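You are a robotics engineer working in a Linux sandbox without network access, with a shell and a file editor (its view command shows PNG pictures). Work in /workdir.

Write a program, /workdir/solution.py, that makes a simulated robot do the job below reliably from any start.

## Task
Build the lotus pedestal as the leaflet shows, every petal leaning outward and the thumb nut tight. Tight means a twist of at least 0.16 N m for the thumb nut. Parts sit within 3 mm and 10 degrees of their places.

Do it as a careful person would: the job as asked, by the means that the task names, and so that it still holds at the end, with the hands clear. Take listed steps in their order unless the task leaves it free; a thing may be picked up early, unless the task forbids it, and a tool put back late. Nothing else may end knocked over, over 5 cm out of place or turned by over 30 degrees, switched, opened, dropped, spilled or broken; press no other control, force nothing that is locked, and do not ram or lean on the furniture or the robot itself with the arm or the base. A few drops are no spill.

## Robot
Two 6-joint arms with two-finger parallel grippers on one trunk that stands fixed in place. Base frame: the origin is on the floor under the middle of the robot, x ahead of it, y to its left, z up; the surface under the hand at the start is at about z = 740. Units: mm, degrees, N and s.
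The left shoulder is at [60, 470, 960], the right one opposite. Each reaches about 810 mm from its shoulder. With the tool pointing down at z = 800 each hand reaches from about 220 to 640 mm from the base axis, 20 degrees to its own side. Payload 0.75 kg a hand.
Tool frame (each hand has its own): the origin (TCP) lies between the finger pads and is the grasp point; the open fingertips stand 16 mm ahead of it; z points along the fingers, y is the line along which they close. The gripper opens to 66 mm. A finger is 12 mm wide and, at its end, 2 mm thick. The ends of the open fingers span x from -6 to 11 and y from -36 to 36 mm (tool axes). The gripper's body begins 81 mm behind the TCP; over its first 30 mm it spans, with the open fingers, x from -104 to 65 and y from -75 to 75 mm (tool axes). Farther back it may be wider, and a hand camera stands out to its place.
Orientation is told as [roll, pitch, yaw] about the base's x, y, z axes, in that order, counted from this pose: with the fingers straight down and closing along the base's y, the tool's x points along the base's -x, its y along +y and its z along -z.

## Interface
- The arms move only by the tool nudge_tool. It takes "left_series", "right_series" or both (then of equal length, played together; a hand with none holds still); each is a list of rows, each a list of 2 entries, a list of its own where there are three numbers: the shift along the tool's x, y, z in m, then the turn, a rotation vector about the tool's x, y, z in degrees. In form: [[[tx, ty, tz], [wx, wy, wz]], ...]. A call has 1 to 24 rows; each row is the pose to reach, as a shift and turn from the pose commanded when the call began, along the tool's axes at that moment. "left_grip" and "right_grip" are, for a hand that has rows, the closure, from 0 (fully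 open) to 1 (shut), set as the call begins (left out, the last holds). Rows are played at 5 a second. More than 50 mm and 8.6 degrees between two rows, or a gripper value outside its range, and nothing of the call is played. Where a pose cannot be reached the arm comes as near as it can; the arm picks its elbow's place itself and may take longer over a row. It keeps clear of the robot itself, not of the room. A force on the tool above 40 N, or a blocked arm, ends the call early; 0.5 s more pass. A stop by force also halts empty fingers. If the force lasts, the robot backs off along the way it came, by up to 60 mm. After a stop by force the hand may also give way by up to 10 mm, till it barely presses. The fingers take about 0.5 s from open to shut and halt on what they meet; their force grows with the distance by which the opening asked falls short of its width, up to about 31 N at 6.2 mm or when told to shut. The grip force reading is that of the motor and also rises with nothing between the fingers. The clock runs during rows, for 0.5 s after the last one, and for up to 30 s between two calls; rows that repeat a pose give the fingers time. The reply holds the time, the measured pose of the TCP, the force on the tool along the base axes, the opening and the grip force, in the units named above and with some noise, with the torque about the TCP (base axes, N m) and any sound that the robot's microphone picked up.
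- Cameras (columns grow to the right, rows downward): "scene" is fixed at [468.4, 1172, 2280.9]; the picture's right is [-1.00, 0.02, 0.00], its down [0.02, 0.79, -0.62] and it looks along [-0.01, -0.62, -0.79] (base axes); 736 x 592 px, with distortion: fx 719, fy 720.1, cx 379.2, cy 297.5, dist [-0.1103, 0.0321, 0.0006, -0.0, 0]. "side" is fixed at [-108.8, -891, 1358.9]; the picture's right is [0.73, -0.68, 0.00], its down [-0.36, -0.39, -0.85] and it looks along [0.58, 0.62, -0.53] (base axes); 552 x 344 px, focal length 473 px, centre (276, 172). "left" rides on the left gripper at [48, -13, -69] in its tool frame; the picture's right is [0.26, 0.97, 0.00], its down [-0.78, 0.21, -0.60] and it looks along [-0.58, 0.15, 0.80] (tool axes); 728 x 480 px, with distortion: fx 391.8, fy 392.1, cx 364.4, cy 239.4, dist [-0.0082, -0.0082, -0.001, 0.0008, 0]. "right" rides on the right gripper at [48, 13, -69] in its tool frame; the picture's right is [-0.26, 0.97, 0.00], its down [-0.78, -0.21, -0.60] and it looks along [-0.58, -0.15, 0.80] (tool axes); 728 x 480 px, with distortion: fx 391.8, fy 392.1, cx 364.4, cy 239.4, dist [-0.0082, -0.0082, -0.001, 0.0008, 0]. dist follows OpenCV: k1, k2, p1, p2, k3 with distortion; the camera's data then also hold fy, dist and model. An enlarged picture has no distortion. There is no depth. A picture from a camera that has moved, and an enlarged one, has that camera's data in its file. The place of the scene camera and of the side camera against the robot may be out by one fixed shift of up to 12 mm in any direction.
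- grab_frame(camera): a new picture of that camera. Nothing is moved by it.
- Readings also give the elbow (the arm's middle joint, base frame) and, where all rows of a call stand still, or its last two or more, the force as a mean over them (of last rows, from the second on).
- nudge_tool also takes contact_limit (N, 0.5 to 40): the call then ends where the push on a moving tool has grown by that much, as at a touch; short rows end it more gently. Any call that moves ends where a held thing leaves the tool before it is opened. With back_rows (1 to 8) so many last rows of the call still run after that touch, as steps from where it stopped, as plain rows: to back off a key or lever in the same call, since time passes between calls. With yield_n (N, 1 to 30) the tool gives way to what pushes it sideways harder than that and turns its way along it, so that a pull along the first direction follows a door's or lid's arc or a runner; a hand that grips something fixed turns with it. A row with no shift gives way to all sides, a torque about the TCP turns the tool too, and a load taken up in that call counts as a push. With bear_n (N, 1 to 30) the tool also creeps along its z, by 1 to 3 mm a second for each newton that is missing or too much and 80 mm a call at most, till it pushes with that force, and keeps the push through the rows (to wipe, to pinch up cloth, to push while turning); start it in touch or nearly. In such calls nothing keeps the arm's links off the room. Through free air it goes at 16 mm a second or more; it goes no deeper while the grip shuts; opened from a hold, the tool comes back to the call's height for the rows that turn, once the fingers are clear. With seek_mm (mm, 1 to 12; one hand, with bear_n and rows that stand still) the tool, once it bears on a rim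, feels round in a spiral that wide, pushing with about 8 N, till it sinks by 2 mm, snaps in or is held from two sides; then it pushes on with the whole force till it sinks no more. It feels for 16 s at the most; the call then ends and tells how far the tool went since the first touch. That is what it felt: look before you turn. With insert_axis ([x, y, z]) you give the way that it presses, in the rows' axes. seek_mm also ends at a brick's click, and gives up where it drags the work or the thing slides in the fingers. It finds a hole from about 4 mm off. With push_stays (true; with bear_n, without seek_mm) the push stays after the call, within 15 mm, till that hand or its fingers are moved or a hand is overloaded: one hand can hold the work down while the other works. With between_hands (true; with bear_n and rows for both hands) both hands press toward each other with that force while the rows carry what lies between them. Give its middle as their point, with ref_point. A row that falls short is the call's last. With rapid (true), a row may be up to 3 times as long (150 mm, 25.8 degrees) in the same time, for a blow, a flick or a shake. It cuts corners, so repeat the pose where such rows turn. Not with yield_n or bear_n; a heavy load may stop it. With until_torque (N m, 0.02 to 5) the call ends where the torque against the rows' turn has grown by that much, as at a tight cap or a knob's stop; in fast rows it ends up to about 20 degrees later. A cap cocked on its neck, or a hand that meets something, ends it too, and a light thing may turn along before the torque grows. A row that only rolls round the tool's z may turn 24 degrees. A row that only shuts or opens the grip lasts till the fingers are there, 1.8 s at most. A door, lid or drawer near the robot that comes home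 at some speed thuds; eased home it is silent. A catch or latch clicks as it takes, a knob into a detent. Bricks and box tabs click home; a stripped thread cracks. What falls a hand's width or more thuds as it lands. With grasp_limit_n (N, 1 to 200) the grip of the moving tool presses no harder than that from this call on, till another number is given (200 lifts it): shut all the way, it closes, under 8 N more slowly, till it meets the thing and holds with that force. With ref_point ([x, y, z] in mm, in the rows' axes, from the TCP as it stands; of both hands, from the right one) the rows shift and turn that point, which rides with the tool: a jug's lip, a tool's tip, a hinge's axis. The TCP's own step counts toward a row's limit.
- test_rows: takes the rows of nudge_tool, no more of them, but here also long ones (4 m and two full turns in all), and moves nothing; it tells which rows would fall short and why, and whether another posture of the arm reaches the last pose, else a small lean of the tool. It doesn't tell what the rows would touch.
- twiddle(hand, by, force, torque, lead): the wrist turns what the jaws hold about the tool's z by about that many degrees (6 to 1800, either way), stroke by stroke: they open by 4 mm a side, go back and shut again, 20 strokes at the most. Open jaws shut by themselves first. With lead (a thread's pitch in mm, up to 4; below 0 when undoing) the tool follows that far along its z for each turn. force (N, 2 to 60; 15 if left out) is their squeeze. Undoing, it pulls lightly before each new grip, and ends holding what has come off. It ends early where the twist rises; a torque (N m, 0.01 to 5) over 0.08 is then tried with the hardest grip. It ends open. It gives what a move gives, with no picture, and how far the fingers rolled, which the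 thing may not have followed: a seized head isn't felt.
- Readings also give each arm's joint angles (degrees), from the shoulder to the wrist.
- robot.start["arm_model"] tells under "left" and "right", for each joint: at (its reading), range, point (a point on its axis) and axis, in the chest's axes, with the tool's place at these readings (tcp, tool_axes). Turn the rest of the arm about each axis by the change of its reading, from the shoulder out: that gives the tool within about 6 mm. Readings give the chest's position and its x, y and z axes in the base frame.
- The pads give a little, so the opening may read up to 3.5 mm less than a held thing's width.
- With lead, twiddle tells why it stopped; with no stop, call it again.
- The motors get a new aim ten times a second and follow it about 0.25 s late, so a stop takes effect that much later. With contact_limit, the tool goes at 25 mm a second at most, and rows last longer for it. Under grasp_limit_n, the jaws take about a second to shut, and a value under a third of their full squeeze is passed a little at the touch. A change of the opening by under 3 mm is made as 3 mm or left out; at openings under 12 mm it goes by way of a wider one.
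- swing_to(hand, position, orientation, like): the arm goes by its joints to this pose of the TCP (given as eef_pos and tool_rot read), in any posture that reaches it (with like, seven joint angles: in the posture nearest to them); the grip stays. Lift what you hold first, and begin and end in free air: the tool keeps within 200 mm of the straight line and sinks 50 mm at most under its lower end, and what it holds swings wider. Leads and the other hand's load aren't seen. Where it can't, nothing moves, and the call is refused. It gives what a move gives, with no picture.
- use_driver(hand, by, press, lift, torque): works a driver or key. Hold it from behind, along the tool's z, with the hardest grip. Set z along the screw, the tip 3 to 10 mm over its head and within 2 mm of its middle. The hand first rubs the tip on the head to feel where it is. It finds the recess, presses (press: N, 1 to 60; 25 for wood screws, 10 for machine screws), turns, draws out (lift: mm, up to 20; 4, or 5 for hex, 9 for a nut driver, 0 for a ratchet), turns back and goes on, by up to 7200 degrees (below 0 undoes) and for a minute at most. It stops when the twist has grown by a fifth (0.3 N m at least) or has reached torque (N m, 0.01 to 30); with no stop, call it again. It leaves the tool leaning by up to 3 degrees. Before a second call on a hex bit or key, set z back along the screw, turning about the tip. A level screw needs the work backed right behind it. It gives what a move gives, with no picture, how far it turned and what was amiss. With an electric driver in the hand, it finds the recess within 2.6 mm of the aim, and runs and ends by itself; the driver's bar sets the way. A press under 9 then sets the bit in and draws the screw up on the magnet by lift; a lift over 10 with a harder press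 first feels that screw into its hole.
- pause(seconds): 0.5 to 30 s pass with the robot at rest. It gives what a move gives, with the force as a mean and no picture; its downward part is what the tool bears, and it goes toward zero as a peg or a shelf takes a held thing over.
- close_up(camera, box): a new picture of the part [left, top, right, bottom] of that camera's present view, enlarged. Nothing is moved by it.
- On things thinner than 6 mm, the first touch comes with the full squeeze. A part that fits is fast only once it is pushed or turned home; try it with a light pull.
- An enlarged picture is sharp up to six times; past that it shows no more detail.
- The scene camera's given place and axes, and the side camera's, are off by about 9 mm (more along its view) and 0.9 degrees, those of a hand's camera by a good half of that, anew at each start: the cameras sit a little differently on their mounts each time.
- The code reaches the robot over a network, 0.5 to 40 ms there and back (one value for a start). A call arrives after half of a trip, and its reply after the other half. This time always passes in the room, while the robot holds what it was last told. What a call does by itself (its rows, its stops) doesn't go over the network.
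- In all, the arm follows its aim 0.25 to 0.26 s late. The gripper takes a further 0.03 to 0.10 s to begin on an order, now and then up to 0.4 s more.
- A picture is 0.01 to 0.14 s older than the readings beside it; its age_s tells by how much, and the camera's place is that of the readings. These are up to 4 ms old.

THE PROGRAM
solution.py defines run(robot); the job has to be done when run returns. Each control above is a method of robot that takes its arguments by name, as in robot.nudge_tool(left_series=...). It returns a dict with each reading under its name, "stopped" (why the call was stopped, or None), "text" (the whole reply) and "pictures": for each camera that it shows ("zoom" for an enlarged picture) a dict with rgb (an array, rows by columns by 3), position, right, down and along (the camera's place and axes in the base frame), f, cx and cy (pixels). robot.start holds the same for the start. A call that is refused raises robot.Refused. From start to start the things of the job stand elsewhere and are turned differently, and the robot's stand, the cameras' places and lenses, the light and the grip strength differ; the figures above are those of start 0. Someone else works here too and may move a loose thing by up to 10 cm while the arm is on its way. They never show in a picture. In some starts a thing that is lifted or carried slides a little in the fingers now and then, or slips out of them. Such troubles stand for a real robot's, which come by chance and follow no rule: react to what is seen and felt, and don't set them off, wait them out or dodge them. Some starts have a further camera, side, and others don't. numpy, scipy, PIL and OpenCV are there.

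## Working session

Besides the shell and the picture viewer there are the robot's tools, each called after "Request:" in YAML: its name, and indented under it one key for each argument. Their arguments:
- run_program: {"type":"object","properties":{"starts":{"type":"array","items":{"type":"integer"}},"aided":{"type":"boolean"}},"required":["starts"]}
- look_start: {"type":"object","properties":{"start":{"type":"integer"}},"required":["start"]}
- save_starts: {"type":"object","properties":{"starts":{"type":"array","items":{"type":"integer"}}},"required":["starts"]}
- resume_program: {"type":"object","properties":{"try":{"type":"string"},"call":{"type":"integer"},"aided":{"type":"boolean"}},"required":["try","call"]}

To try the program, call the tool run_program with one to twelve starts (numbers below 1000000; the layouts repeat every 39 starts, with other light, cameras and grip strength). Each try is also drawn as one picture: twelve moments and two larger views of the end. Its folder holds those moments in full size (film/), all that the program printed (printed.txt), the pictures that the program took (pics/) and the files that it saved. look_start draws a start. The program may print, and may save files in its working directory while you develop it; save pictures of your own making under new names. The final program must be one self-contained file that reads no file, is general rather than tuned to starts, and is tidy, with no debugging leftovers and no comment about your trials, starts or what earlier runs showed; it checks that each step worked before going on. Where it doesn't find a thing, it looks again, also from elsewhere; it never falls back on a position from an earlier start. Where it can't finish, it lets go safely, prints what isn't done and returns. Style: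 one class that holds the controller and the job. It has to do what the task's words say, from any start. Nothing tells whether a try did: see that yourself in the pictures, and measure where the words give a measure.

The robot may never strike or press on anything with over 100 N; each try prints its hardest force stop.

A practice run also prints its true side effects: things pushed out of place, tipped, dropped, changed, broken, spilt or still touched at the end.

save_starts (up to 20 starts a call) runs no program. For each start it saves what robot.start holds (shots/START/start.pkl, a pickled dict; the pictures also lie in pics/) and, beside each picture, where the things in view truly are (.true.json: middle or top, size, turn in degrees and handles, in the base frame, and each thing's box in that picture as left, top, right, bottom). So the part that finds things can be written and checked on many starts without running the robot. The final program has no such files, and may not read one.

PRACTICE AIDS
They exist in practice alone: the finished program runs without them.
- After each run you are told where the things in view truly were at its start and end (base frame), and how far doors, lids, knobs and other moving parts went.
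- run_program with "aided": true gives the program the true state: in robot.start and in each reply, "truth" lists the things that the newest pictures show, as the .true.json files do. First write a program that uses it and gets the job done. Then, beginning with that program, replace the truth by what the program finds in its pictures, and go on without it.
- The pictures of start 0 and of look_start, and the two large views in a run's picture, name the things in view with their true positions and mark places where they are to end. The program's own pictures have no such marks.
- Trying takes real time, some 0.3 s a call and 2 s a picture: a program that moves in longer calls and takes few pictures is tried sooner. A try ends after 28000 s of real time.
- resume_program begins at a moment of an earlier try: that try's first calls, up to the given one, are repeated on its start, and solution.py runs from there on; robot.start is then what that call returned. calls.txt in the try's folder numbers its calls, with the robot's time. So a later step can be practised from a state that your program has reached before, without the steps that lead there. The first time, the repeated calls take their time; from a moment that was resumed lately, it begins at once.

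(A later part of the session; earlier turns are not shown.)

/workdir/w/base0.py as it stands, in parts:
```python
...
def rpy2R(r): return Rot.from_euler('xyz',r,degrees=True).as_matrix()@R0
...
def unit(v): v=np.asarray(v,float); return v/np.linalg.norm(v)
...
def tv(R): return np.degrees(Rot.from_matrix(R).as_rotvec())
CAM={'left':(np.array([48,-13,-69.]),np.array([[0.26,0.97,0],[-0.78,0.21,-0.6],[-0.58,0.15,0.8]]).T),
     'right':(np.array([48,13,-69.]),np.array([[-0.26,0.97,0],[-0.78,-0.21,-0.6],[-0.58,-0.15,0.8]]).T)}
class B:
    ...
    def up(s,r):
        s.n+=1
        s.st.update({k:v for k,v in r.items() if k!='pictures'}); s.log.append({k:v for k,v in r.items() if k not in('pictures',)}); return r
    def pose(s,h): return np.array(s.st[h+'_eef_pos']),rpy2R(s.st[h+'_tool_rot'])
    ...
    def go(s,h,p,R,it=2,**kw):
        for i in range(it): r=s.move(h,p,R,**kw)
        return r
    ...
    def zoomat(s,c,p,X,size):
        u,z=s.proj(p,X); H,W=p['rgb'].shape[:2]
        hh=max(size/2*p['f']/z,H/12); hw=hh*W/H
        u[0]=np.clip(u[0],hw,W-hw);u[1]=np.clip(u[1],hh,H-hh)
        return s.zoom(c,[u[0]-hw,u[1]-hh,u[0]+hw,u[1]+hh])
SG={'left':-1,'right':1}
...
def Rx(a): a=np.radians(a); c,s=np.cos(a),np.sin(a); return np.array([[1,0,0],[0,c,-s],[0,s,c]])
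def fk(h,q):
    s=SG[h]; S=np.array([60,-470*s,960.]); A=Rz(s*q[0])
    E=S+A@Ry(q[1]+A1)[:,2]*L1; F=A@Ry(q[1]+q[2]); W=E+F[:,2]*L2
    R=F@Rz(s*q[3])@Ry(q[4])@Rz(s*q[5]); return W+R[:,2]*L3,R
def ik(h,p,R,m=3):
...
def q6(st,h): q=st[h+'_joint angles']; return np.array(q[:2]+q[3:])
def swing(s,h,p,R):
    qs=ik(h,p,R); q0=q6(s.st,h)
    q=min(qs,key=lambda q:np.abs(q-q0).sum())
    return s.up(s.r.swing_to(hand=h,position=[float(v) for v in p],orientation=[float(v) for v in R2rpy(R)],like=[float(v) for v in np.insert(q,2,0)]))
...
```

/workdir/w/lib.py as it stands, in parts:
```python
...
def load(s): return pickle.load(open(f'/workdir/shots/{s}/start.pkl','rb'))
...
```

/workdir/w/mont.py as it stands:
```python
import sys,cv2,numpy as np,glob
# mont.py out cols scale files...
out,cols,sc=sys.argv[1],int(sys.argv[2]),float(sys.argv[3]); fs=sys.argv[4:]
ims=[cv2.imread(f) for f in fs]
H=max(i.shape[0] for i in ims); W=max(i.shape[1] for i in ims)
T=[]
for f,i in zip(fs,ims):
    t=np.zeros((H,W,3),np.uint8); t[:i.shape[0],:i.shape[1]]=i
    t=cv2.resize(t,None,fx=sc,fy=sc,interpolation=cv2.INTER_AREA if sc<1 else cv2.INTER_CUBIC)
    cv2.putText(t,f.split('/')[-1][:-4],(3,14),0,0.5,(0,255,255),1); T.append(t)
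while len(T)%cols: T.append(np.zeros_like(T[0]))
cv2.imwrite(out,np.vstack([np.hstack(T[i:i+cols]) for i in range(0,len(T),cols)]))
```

View /workdir/w/a.png

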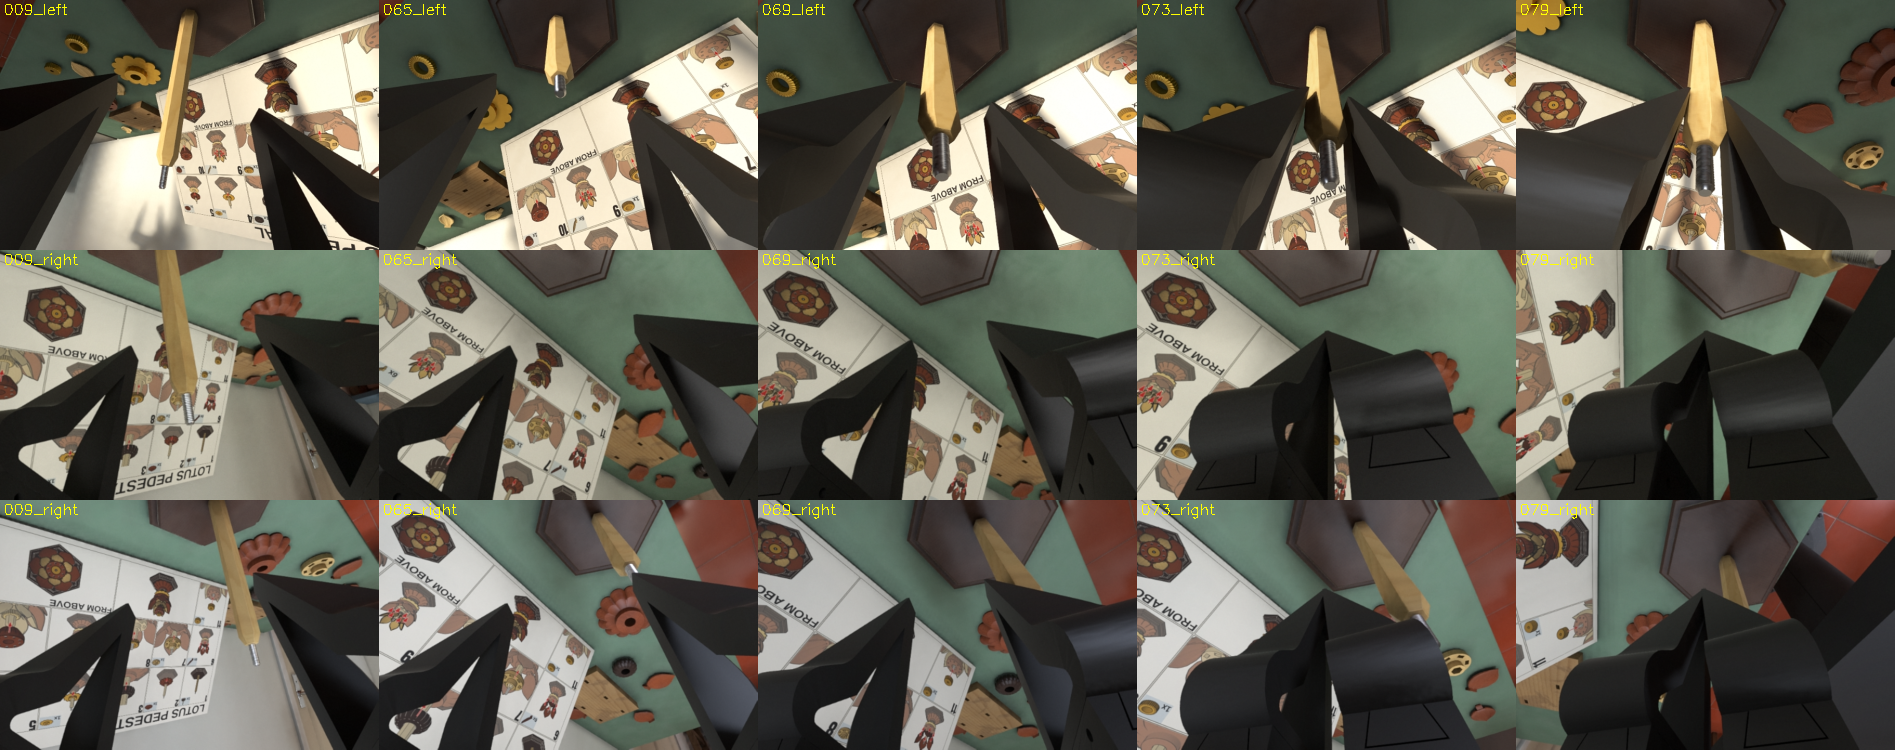

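View /workdir/w/b.png

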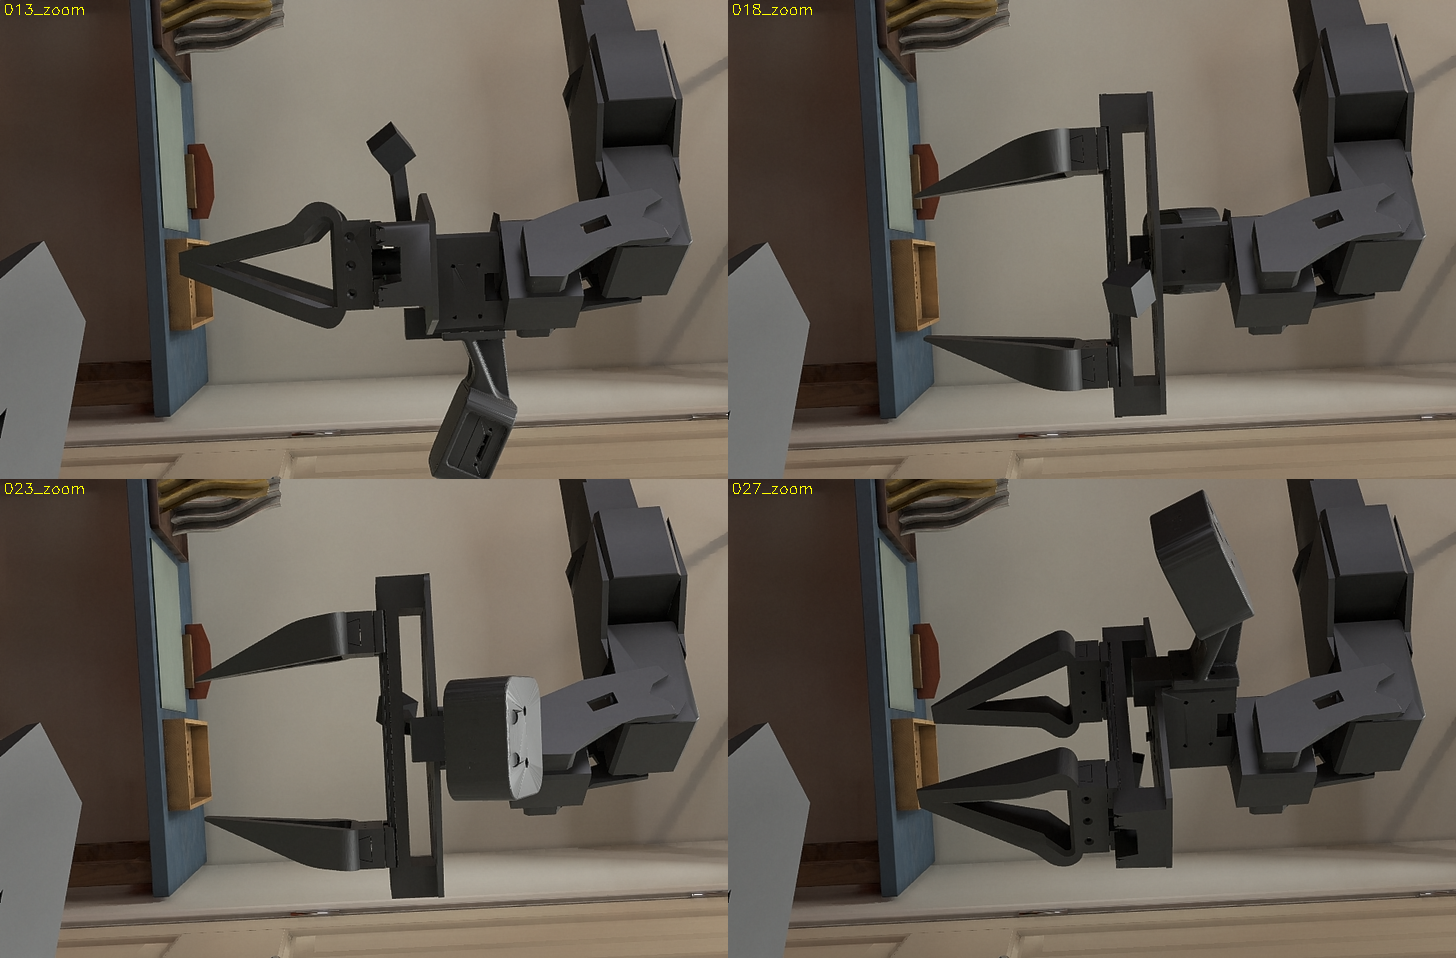

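```bash
cd /workdir/runs; python3 ../w/mont.py ../w/a.png 5 0.45 $(ls 008_start32/pics/*_right.png | sed -n '2,6p') $(ls 008_start38/pics/*_right.png | sed -n '2,6p'); python3 - <<'E'
import pickle,numpy as np,json
for s in (32,38):
    L=pickle.load(open(f'008_start{s}/log.pkl','rb'))
    last=None
    for i,r in enumerate(L):
        t=r.get('truth')
        if t:
            t=t['things'] if isinstance(t,dict) else t
            b=[(x['centre'],x['yaw']) for x in t if x['name']=='pedestal base']
            if b and b!=last: print(s,i+1,b); last=b
    print([ (i+1,r['right_eef_pos']) for i,r in enumerate(L) if 'right_eef_pos' in r and (i<9 or 58<i<66)])
E
```

```text
32 1 [([350.0, -90.0, 844.0], -60.0)]
32 4 [([327.0, -144.0, 844.0], -60.0)]
32 5 [([324.0, -151.0, 844.0], -60.0)]
32 76 [([314.0, -167.0, 845.0], -58.0)]
32 77 [([314.0, -167.0, 844.0], -58.0)]
32 78 [([296.0, -179.0, 844.0], -57.0)]
32 80 [([295.0, -179.0, 844.0], -56.0)]
[(1, [337.6, -246.3, 1098.5]), (2, [337.6, -246.0, 1099.4]), (3, [337.8, -245.8, 1099.9]), (4, [298.5, -161.7, 996.0]), (5, [294.5, -160.2, 999.9]), (6, [296.1, -161.1, 942.4]), (7, [294.4, -160.6, 928.1]), (9, [294.2, -160.4, 927.6]), (60, [350.5, -89.3, 924.4]), (62, [350.5, -89.6, 923.9]), (63, [350.6, -90.0, 923.5]), (65, [350.4, -90.3, 922.2]), (66, [350.2, -90.4, 921.8])]
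38 1 [([366.0, -108.0, 844.0], 4.0)]
38 4 [([352.0, -99.0, 844.0], 4.0)]
38 5 [([332.0, -88.0, 844.0], 2.0)]
[(1, [362.5, -306.4, 1096.8]), (2, [362.5, -306.4, 1097.0]), (3, [362.9, -306.1, 1097.5]), (4, [310.4, -179.2, 996.5]), (5, [308.2, -175.6, 999.4]), (6, [306.2, -175.6, 943.7]), (7, [305.5, -176.1, 928.0]), (9, [306.6, -176.2, 926.6]), (60, [366.1, -106.8, 924.2]), (62, [365.3, -107.7, 921.8]), (63, [365.2, -107.9, 921.5]), (65, [364.9, -107.9, 921.4]), (66, [364.8, -108.6, 920.4])]
```

View /workdir/w/a.png

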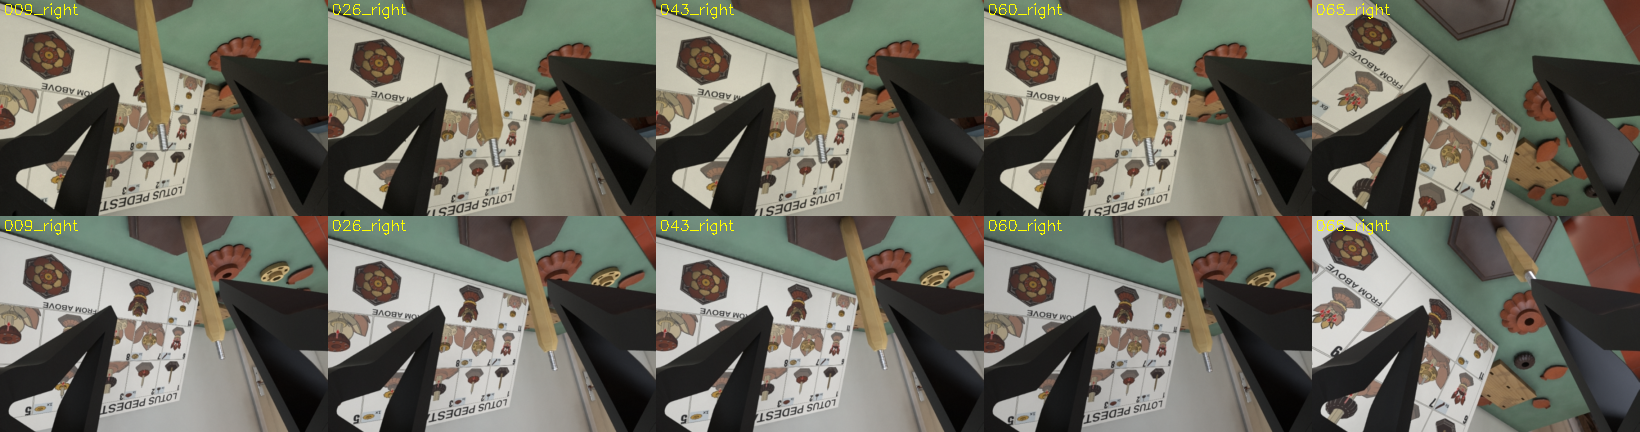

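```bash
cd /workdir
cat >> w/base0.py <<'E'
def path(s,h,poses,**kw):
    p0,Rc=s.aim[h]
    rows=[[list(map(float,Rc.T@(p-p0)/1000)),list(map(float,tv(Rc.T@R)))] for p,R in poses]
    r=s.up(s.r.nudge_tool(**{h+'_series':rows},**kw)); s.aim[h]=poses[-1]
    s.log[-1]['poses']=poses; s.log[-1]['hand']=h
    if r['stopped']: print('stopped',r['stopped'])
def qpath(s,h,q1,step=3.5,hold=0):
    q0=s.qa[h]; n=int(np.ceil(np.abs(q1-q0).max()/step+1e-9))
    P=[fk(h,q0+(q1-q0)*i/n) for i in list(range(1,n+1))+[n]*hold]
    for k in range(0,len(P),24): s.path(h,P[k:k+24])
    s.qa[h]=q1; s.log[-1]['qa']=q1
def anchor(s,h,p,R):
    if not hasattr(s,'aim'): s.aim={}; s.qa={}
    p=np.array(p,float); s.swing(h,p,R); s.aim[h]=(p,R); s.qa[h]=min(ik(h,p,R),key=lambda q:np.abs(q-q6(s.st,h)).sum())
    s.log[-1]['qa']=s.qa[h]; s.log[-1]['hand']=h
B.path=path; B.qpath=qpath; B.anchor=anchor
def things(r): t=r['truth']; return t['things'] if isinstance(t,dict) else t
def lookpose(h,X,dist,yaw,pitch,px=(364,110)):
    R=rpy2R([0,pitch,yaw]); c,Rc=CAM[h]
    ray=R@Rc@unit([(px[0]-364)/392,(px[1]-240)/392,1])
    return np.asarray(X,float)-ray*dist-R@c,R
E
cat w/base0.py > solution.py; cat >> solution.py <<'E'
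def run(robot):
    t0=time.time()
    b=B(robot)
    T={t['name']:t for t in things(robot.start)}
    base=np.array(T['pedestal base']['centre']); rng=np.random.default_rng(int(base[0]))
    for h in SG:
        b.go(h,b.pose(h)[0]*[1,1,0]+[0,0,1100],rpy2R([0,0,0]),it=1)
        b.anchor(h,[330,-420*SG[h],1080],rpy2R([0,0,0]))
    def qto(h,p,R):
        qs=[q for q in ik(h,p,R,6) if q[4]>12]
        if not qs: return False
        b.qpath(h,qs[0]); return True
    if abs(base[0]-387)<2:   # parts
        for n,sz in (('petal skirt',140),('ribbed bead',80),('narrow petal ring',80),('flower plate',110),('wide petal ring',120),('stamen collar',60),('seed pod',80)):
            X=np.array(T[n]['centre']); h='left' if X[1]>0 else 'right'
            az=np.degrees(np.arctan2(X[1]+470*SG[h],X[0]-60))
            for pitch,dist,yaw in ((15,240,az),(-25,260,az+30*SG[h]*-1),(-10,240,az+70*SG[h]*-1)):
                p,R=lookpose(h,X,dist,yaw,pitch,px=(364,130))
                if qto(h,p,R):
                    pic=b.pic(h); b.zoomat(h,pic,X,sz); b.log[-1]['name']=n
    elif abs(base[0]-400)<2:   # lying petals
        for t in things(robot.start):
            X=np.array(t['centre']); h='left' if X[1]>0 else 'right'
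            if t['name'][-5:]!='petal' or X[0]>500 or t['centre'][2]>747 or (h=='left' and X[1]<500): continue
            az=np.degrees(np.arctan2(X[1]+470*SG[h],X[0]-60))
            for pitch,dist,yaw in ((15,200,az),(-25,250,az+40),(-25,250,az-40),(0,200,az+90),(0,200,az-90),(-35,300,az),(0,200,az+150)):
                p,R=lookpose(h,X,dist,yaw,pitch,px=(364,130))
                if (h=='right' and p[1]>-180): continue
                if qto(h,p,R):
                    pic=b.pic(h); b.zoomat(h,pic,X,85); b.log[-1]['name']=t['name']; b.log[-1]['thing']=t
    else:
        for h in SG:
            az=np.degrees(np.arctan2(base[1]+470*SG[h],base[0]-60))
            for k in range(40):
                if sum(1 for r in b.log if r.get('cal')==h)>=12: break
                p,R=lookpose(h,base*[1,1,0]+[0,0,820],rng.uniform(330,420),az+rng.uniform(-100,100),rng.uniform(-35,15),px=(364,130))
                R=R@Rx(rng.uniform(-10,10))
                if p[2]<1000 or not qto(h,p,R): continue
                b.pic(h); b.log[-1]['cal']=h
            qto(h,*lookpose(h,base*[1,1,0]+[0,0,820],340,az,-20,px=(364,130)))
            q=b.qa[h].copy()
            for k in range(50):
                dq=rng.uniform(-1,1,6)*[1.5,1.5,1.5,3,3,3]*(rng.random(6)<0.6)*rng.choice([0.4,1])
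                q1=b.qa[h]+dq-0.15*(b.qa[h]-q)
                b.qpath(h,q1,step=10,hold=int(rng.choice([0,0,1,3])))
                if k<14: b.pic(h); b.log[-1]['small']=h
                if k%10==9: b.up(robot.pause(seconds=3))
            qto(h,[330,-420*SG[h],1080],rpy2R([0,0,0]))
    pickle.dump(b.log,open('log.pkl','wb'))
    print('end',time.time()-t0)
E
```

```text
(no output)
```

Request:
run_program:
  starts: [26,25,3,36]
  aided: true

```text
start 26: the program ran to its end; ended at 100 s after 74 calls; force stops 0; side effects: none; picture: runs/009_start26/film.png
truly, at the start (base frame, mm): pedestal base middle [387.0, 8.0, 844.0], turned -173.0 degrees; petal skirt middle [334.0, 183.0, 755.0], turned -94.0 degrees; ribbed bead middle [448.0, 264.0, 751.0], turned 2.0 degrees; flower plate middle [411.0, -162.0, 748.0], turned -89.0 degrees; wide petal ring middle [400.0, -351.0, 754.0], turned 169.0 degrees; narrow petal ring middle [389.0, 343.0, 753.0], turned 165.0 degrees; stamen collar middle [356.0, -451.0, 746.0], turned -70.0 degrees; seed pod middle [296.0, -312.0, 757.0], turned -6.0 degrees; large petal middle [461.0, 372.0, 746.0], turned -162.0 degrees; large petal middle [368.0, 465.0, 746.0], turned 178.0 degrees; large petal middle [524.0, 274.0, 781.0], turned -180.0 degrees; large petal middle [660.0, 448.0, 746.0], turned 150.0 degrees; large petal middle [668.0, 286.0, 746.0], turned -54.0 degrees; large petal middle [467.0, 498.0, 746.0], turned -112.0 degrees; small petal middle [499.0, -516.0, 746.0], turned -168.0 degrees; small petal middle [428.0, -475.0, 746.0], turned 76.0 degrees
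truly, at the end (base frame, mm): pedestal base middle [387.0, 8.0, 844.0], turned -173.0 degrees; petal skirt middle [334.0, 183.0, 755.0], turned -94.0 degrees; ribbed bead middle [448.0, 264.0, 751.0], turned 2.0 degrees; flower plate middle [411.0, -162.0, 748.0], turned -89.0 degrees; wide petal ring middle [400.0, -351.0, 754.0], turned 169.0 degrees; narrow petal ring middle [389.0, 343.0, 753.0], turned 165.0 degrees; stamen collar middle [356.0, -451.0, 746.0], turned -70.0 degrees; seed pod middle [296.0, -312.0, 757.0], turned -6.0 degrees; large petal middle [461.0, 372.0, 746.0], turned -162.0 degrees; large petal middle [368.0, 465.0, 746.0], turned 178.0 degrees; large petal middle [524.0, 274.0, 781.0], turned -180.0 degrees; large petal middle [660.0, 448.0, 746.0], turned 150.0 degrees; large petal middle [668.0, 286.0, 746.0], turned -54.0 degrees; large petal middle [467.0, 498.0, 746.0], turned -112.0 degrees; small petal middle [499.0, -516.0, 746.0], turned -168.0 degrees; small petal middle [428.0, -475.0, 746.0], turned 76.0 degrees
end 142.1295883655548

start 25: the program ran to its end; ended at 134 s after 64 calls; force stops 0; side effects: none; picture: runs/009_start25/film.png
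truly, at the start (base frame, mm): pedestal base middle [400.0, 10.0, 844.0], turned -60.0 degrees; petal skirt middle [388.0, 190.0, 755.0], turned -95.0 degrees; ribbed bead middle [337.0, 500.0, 751.0], turned -119.0 degrees; flower plate middle [362.0, -162.0, 749.0], turned -89.0 degrees; wide petal ring middle [437.0, -283.0, 754.0], turned 177.0 degrees; narrow petal ring middle [447.0, 382.0, 753.0], turned -88.0 degrees; stamen collar middle [333.0, -288.0, 746.0], turned 104.0 degrees; seed pod middle [490.0, -494.0, 757.0], turned 172.0 degrees; large petal middle [441.0, 534.0, 746.0], turned 68.0 degrees; large petal middle [664.0, 294.0, 746.0], turned -30.0 degrees; large petal middle [422.0, 286.0, 746.0], turned -79.0 degrees; large petal middle [349.0, 342.0, 746.0], turned -25.0 degrees; large petal middle [664.0, 429.0, 746.0], turned 103.0 degrees; large petal middle [562.0, 560.0, 746.0], turned 80.0 degrees; small petal middle [287.0, -198.0, 746.0], turned 38.0 degrees; small petal middle [654.0, -285.0, 746.0], turned 111.0 degrees
truly, at the end (base frame, mm): pedestal base middle [400.0, 10.0, 844.0], turned -60.0 degrees; petal skirt middle [388.0, 190.0, 755.0], turned -95.0 degrees; ribbed bead middle [337.0, 500.0, 751.0], turned -119.0 degrees; flower plate middle [362.0, -162.0, 749.0], turned -89.0 degrees; wide petal ring middle [437.0, -283.0, 754.0], turned 177.0 degrees; narrow petal ring middle [447.0, 382.0, 753.0], turned -88.0 degrees; stamen collar middle [333.0, -288.0, 746.0], turned 104.0 degrees; seed pod middle [490.0, -494.0, 757.0], turned 172.0 degrees; large petal middle [441.0, 534.0, 746.0], turned 68.0 degrees; large petal middle [664.0, 294.0, 746.0], turned -30.0 degrees; large petal middle [422.0, 286.0,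 746.0], turned -79.0 degrees; large petal middle [349.0, 342.0, 746.0], turned -25.0 degrees; large petal middle [664.0, 429.0, 746.0], turned 103.0 degrees; large petal middle [562.0, 560.0, 746.0], turned 80.0 degrees; small petal middle [287.0, -198.0, 746.0], turned 38.0 degrees; small petal middle [654.0, -285.0, 746.0], turned 111.0 degrees
end 155.36543154716492

start 3: the program ran to its end; ended at 243 s after 194 calls; force stops 0; side effects: none; picture: runs/009_start3/film.png
truly, at the start (base frame, mm): pedestal base middle [368.0, 69.0, 844.0], turned 72.0 degrees; petal skirt middle [313.0, 301.0, 755.0], turned 88.0 degrees; ribbed bead middle [308.0, 444.0, 751.0], turned -25.0 degrees; flower plate middle [418.0, -106.0, 748.0], turned -92.0 degrees; wide petal ring middle [440.0, -299.0, 754.0], turned 176.0 degrees; narrow petal ring middle [432.0, 412.0, 753.0], turned 162.0 degrees; stamen collar middle [317.0, -127.0, 746.0], turned -140.0 degrees; seed pod middle [449.0, -419.0, 757.0], turned 155.0 degrees; large petal middle [507.0, 534.0, 746.0], turned -11.0 degrees; large petal middle [397.0, 595.0, 746.0], turned 89.0 degrees; large petal middle [413.0, 269.0, 746.0], turned 105.0 degrees; large petal middle [665.0, 502.0, 746.0], turned -49.0 degrees; large petal middle [665.0, 390.0, 746.0], turned -133.0 degrees; large petal middle [594.0, 324.0, 781.0], turned 180.0 degrees; small petal middle [361.0, -202.0, 746.0], turned 155.0 degrees; small petal middle [321.0, -456.0, 746.0], turned -150.0 degrees
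truly, at the end (base frame, mm): pedestal base middle [368.0, 69.0, 844.0], turned 72.0 degrees; petal skirt middle [313.0, 301.0, 755.0], turned 88.0 degrees; ribbed bead middle [308.0, 444.0, 751.0], turned -25.0 degrees; flower plate middle [418.0, -106.0, 748.0], turned -92.0 degrees; wide petal ring middle [440.0, -299.0, 754.0], turned 176.0 degrees; narrow petal ring middle [432.0, 412.0, 753.0], turned 162.0 degrees; stamen collar middle [317.0, -127.0, 746.0], turned -140.0 degrees; seed pod middle [449.0, -419.0, 757.0], turned 155.0 degrees; large petal middle [507.0, 534.0, 746.0], turned -11.0 degrees; large petal middle [397.0, 595.0, 746.0], turned 89.0 degrees; large petal middle [413.0, 269.0, 746.0], turned 105.0 degrees; large petal middle [665.0, 502.0, 746.0], turned -49.0 degrees; large petal middle [665.0, 390.0, 746.0], turned -133.0 degrees; large petal middle [594.0, 324.0, 781.0], turned 180.0 degrees; small petal middle [361.0, -202.0, 746.0], turned 155.0 degrees; small petal middle [321.0, -456.0, 746.0], turned -150.0 degrees
end 260.4406111240387

start 36: the program ran to its end; ended at 291 s after 207 calls; force stops 0; side effects: none; picture: runs/009_start36/film.png
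truly, at the start (base frame, mm): pedestal base middle [427.0, 26.0, 844.0], turned -175.0 degrees; petal skirt middle [443.0, 262.0, 755.0], turned -91.0 degrees; ribbed bead middle [307.0, 187.0, 751.0], turned -61.0 degrees; flower plate middle [481.0, -155.0, 748.0], turned 179.0 degrees; wide petal ring middle [348.0, -231.0, 754.0], turned 45.0 degrees; narrow petal ring middle [401.0, 402.0, 753.0], turned -47.0 degrees; stamen collar middle [397.0, -352.0, 746.0], turned -54.0 degrees; seed pod middle [650.0, -454.0, 757.0], turned 77.0 degrees; large petal middle [470.0, 465.0, 746.0], turned 168.0 degrees; large petal middle [658.0, 620.0, 746.0], turned 2.0 degrees; large petal middle [534.0, 324.0, 757.0], turned -24.0 degrees; large petal middle [375.0, 510.0, 746.0], turned -89.0 degrees; large petal middle [702.0, 486.0, 749.0], turned -127.0 degrees; large petal middle [719.0, 368.0, 746.0], turned 79.0 degrees; small petal middle [515.0, -255.0, 746.0], turned -75.0 degrees; small petal middle [485.0, -384.0, 746.0], turned 0.0 degrees
truly, at the end (base frame, mm): pedestal base middle [427.0, 26.0, 844.0], turned -175.0 degrees; petal skirt middle [443.0, 262.0, 755.0], turned -91.0 degrees; ribbed bead middle [307.0, 187.0, 751.0], turned -61.0 degrees; flower plate middle [481.0, -155.0, 748.0], turned 179.0 degrees; wide petal ring middle [348.0, -231.0, 754.0], turned 45.0 degrees; narrow petal ring middle [401.0, 402.0, 753.0], turned -47.0 degrees; stamen collar middle [397.0, -352.0, 746.0], turned -54.0 degrees; seed pod middle [650.0, -454.0, 757.0], turned 77.0 degrees; large petal middle [470.0, 465.0, 746.0], turned 168.0 degrees; large petal middle [658.0, 620.0, 746.0], turned 2.0 degrees; large petal middle [534.0, 324.0, 757.0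], turned -24.0 degrees; large petal middle [375.0, 510.0, 746.0], turned -89.0 degrees; large petal middle [702.0, 486.0, 749.0], turned -127.0 degrees; large petal middle [719.0, 368.0, 746.0], turned 79.0 degrees; small petal middle [515.0, -255.0, 746.0], turned -75.0 degrees; small petal middle [485.0, -384.0, 746.0], turned 0.0 degrees
end 296.1780297756195
```

```bash
cd /workdir/w; cat > sysid.py <<'E'
exec(open('/workdir/w/base0.py').read())
import matplotlib
E
python3 -c "import matplotlib" ; cat > sysid.py <<'E'
exec(open('/workdir/w/base0.py').read())
np.set_printoptions(precision=2,suppress=True,linewidth=150)
for s in (3,36):
  L=pickle.load(open(f'/workdir/runs/009_start{s}/log.pkl','rb'))
  for h in SG:
    rows=[];prev=None
    for r in L:
        if h+'_eef_pos' not in r: continue
        if r.get('hand')==h and 'qa' in r: qa=r['qa']
        elif r.get('hand') or 'poses' in r or prev is None or 'mean' not in r['text']: continue
        qs=ik(h,r[h+'_eef_pos'],rpy2R(r[h+'_tool_rot']),0); q=min(qs,key=lambda x:abs(x-q6(r,h)).sum())
        if prev is not None: rows.append((qa-q,q-prev[1],qa-prev[0],len(r.get('poses',[]))))
        prev=(qa,q)
    E=np.array([r[0] for r in rows]); D=np.array([r[1] for r in rows])
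    big=np.array([abs(r[2]).max()>6 for r in rows])
    for nm,m in (('small',~big),('big',big)):
      print(s,h,nm)
      for j in range(6):
        th=0.3
        up=m&(D[:,j]>th); dn=m&(D[:,j]<-th)
        print('  j',j,'up %.2f+-%.2f (%d)  down %.2f+-%.2f (%d)'%(E[up,j].mean(),E[up,j].std(),up.sum(),E[dn,j].mean(),E[dn,j].std(),dn.sum()))
    if s==3 and h=='left':
        for r in [r for r,b_ in zip(rows,big) if not b_][:24]: print(r[2],r[1],r[0],r[3])
E
python3 sysid.py 2>&1 | grep -v Warn
```

```text
3 left small
  j 0 up -0.04+-0.12 (6)  down -0.11+-0.11 (11)
  j 1 up 0.15+-0.02 (2)  down -1.05+-0.41 (2)
  j 2 up -0.21+-0.12 (4)  down -0.72+-0.41 (3)
  j 3 up 0.18+-0.16 (14)  down -0.14+-0.19 (17)
  j 4 up 0.14+-0.20 (12)  down -0.23+-0.15 (18)
  j 5 up 0.05+-0.19 (10)  down -0.17+-0.22 (13)
3 left big
  j 0 up 0.07+-0.09 (6)  down -0.14+-0.16 (8)
  j 1 up -0.01+-0.18 (7)  down -1.60+-0.46 (5)
  j 2 up 0.17+-0.08 (5)  down -1.02+-0.51 (9)
  j 3 up 0.21+-0.15 (8)  down -0.18+-0.14 (6)
  j 4 up 0.33+-0.31 (8)  down -0.27+-0.11 (6)
  j 5 up 0.11+-0.17 (8)  down -0.19+-0.17 (6)
[-0.49  0.   -0.15  1.    0.63  0.76] [-0.22  0.03 -0.25  0.6   0.67  0.92] [-0.25 -0.12 -0.66  0.29 -0.08  0.02] 1
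[ 0.47  1.28 -0.44 -0.15  0.6  -0.11] [ 0.12  0.99 -0.23  0.21  0.43 -0.05] [ 0.09  0.17 -0.87 -0.07  0.09 -0.05] 2
[ 0.    0.15  0.09  0.28 -0.1  -0.1 ] [ 0.19  0.14 -0.04  0.05  0.   -0.12] [-0.09  0.19 -0.74  0.17 -0.01 -0.02] 2
[-0.13 -0.54 -0.36 -0.17 -0.17 -0.08] [-0.15  0.07 -0.25  0.16  0.06 -0.22] [-0.07 -0.42 -0.86 -0.16 -0.25  0.12] 2
[-1.37 -1.51  0.79 -2.48  1.86 -0.07] [-1.32 -0.47  0.08 -2.49  1.65  0.16] [-0.13 -1.47 -0.15 -0.15 -0.04 -0.11] 4
[ 0.23 -0.21 -0.59 -0.16  0.45  1.1 ] [ 0.07 -0.09 -0.01 -0.29  0.24  1.05] [ 0.03 -1.59 -0.73 -0.02  0.17 -0.06] 1
[ 1.16  0.37  1.19  0.25 -2.2  -1.55] [ 1.27 -0.02  0.27  0.09 -1.59 -0.97] [-0.08 -1.2   0.19  0.14 -0.43 -0.63] 4
[-0.34  0.07 -0.22  0.21 -1.34  0.01] [-0.12 -0.03  0.18  0.16 -1.38 -0.43] [-0.3  -1.1  -0.21  0.2  -0.4  -0.19] 1
[ 0.07  0.64 -0.05  0.18 -0.06 -0.68] [-0.08  0.02  0.03  0.15 -0.37 -0.52] [-0.15 -0.47 -0.29  0.23 -0.09 -0.36] 1
[ 1.03  1.43 -1.51  0.15  0.05  0.11] [ 0.89  0.83 -0.65  0.2  -0.09 -0.01] [-0.01  0.13 -1.15  0.18  0.04 -0.23] 4
[0. 0. 0. 0. 0. 0.] [ 0.03  0.   -0.09 -0.02 -0.11  0.04] [-0.05  0.13 -1.06  0.21  0.15 -0.28] 0
[-0.09 -0.55  0.19  0.13  0.04 -0.52] [-0.03 -0.01 -0.05  0.39  0.03 -0.6 ] [-0.11 -0.41 -0.83 -0.05  0.16 -0.2 ] 1
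[ 0.88 -0.88  0.16  1.24 -0.94  0.17] [ 0.69 -0.02  0.02  0.82 -0.62  0.05] [ 0.08 -1.26 -0.68  0.37 -0.16 -0.08] 1
[-0.72  0.35  0.14  0.75 -0.83  0.38] [-0.43  0.01 -0.03  0.9  -0.63  0.07] [-0.21 -0.92 -0.52  0.21 -0.36  0.23] 2
[ 0.48  0.55  0.57 -0.14  2.79  0.23] [0.04 0.02 0.36 0.17 2.01 0.18] [ 0.23 -0.39 -0.32 -0.1   0.42  0.29] 2
[-0.35 -0.27  0.56  0.63 -0.12  0.05] [-0.14  0.03  0.54  0.38  0.11  0.17] [ 0.02 -0.69 -0.29  0.15  0.19  0.17] 4
[-0.12  1.15  1.35 -1.39 -1.24  0.05] [-0.04  0.18  1.27 -0.93 -0.9  -0.05] [-0.05  0.28 -0.22 -0.3  -0.15  0.27] 1
[-0.1  -0.31 -0.62 -0.29  1.14 -0.32] [-0.15  0.08 -0.06 -0.34  0.99  0.03] [-0.01 -0.11 -0.78 -0.25 -0.   -0.08] 1
[-0.09 -0.6  -0.16 -0.12 -0.79  0.09] [ 0.02 -0.   -0.06 -0.48 -0.61  0.15] [-0.11 -0.7  -0.88  0.11 -0.17 -0.14] 4
[-0.07 -0.17 -0.14 -0.42 -1.05  1.87] [-0.08  0.04 -0.25 -0.14 -0.87  1.52] [-0.1  -0.91 -0.77 -0.17 -0.35  0.21] 1
[-0.46  0.86 -0.45  2.44  2.96 -0.21] [-0.45 -0.02 -0.24  2.22  2.09  0.05] [-0.11 -0.03 -0.97  0.04  0.52 -0.04] 1
[0. 0. 0. 0. 0. 0.] [-0.09 -0.   -0.15  0.23  0.23 -0.1 ] [-0.02 -0.02 -0.82 -0.19  0.28  0.05] 0
[ 0.29 -0.75 -0.05 -0.29  0.64  0.47] [ 0.13  0.02 -0.09 -0.19  0.78  0.24] [ 0.14 -0.79 -0.78 -0.29  0.14  0.28] 4
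[-0.04  0.23  0.37  0.15 -1.5  -0.25] [ 0.04 -0.   -0.06 -0.04 -1.35  0.01] [ 0.07 -0.56 -0.35 -0.1  -0.02  0.02] 4
3 right small
  j 0 up 0.13+-0.07 (11)  down -0.16+-0.08 (10)
  j 1 up -0.11+-0.11 (4)  down -0.74+-0.00 (1)
  j 2 up -0.07+-0.23 (7)  down -0.43+-0.14 (7)
  j 3 up 0.14+-0.18 (11)  down -0.05+-0.15 (11)
  j 4 up 0.12+-0.26 (12)  down -0.35+-0.22 (13)
  j 5 up 0.22+-0.22 (11)  down -0.26+-0.24 (13)
3 right big
  j 0 up 0.21+-0.06 (6)  down -0.29+-0.13 (5)
  j 1 up -0.24+-0.19 (7)  down -1.96+-0.31 (4)
  j 2 up -0.08+-0.28 (4)  down -0.77+-0.27 (7)
  j 3 up 0.39+-0.20 (6)  down -0.27+-0.10 (5)
  j 4 up 0.23+-0.21 (7)  down -0.14+-0.22 (4)
  j 5 up 0.17+-0.24 (7)  down -0.25+-0.06 (4)
Traceback (most recent call last):
  File "/workdir/w/sysid.py", line 11, in <module>
    qs=ik(h,r[h+'_eef_pos'],rpy2R(r[h+'_tool_rot']),0); q=min(qs,key=lambda x:abs(x-q6(r,h)).sum())
                                                          ~~~^^^^^^^^^^^^^^^^^^^^^^^^^^^^^^^^^^^^^^
ValueError: min() iterable argument is emptyTraceback (most recent call last):
  File "<string>", line 1, in <module>
    import matplotlib
ModuleNotFoundError: No module named 'matplotlib'
```

```bash
cd /workdir/runs; python3 ../w/mont.py ../w/a.png 5 0.53 009_start26/pics/*zoom.png;  python3 ../w/mont.py ../w/b.png 5 0.5 009_start25/pics/*zoom.png
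```

```text
(no output)
```

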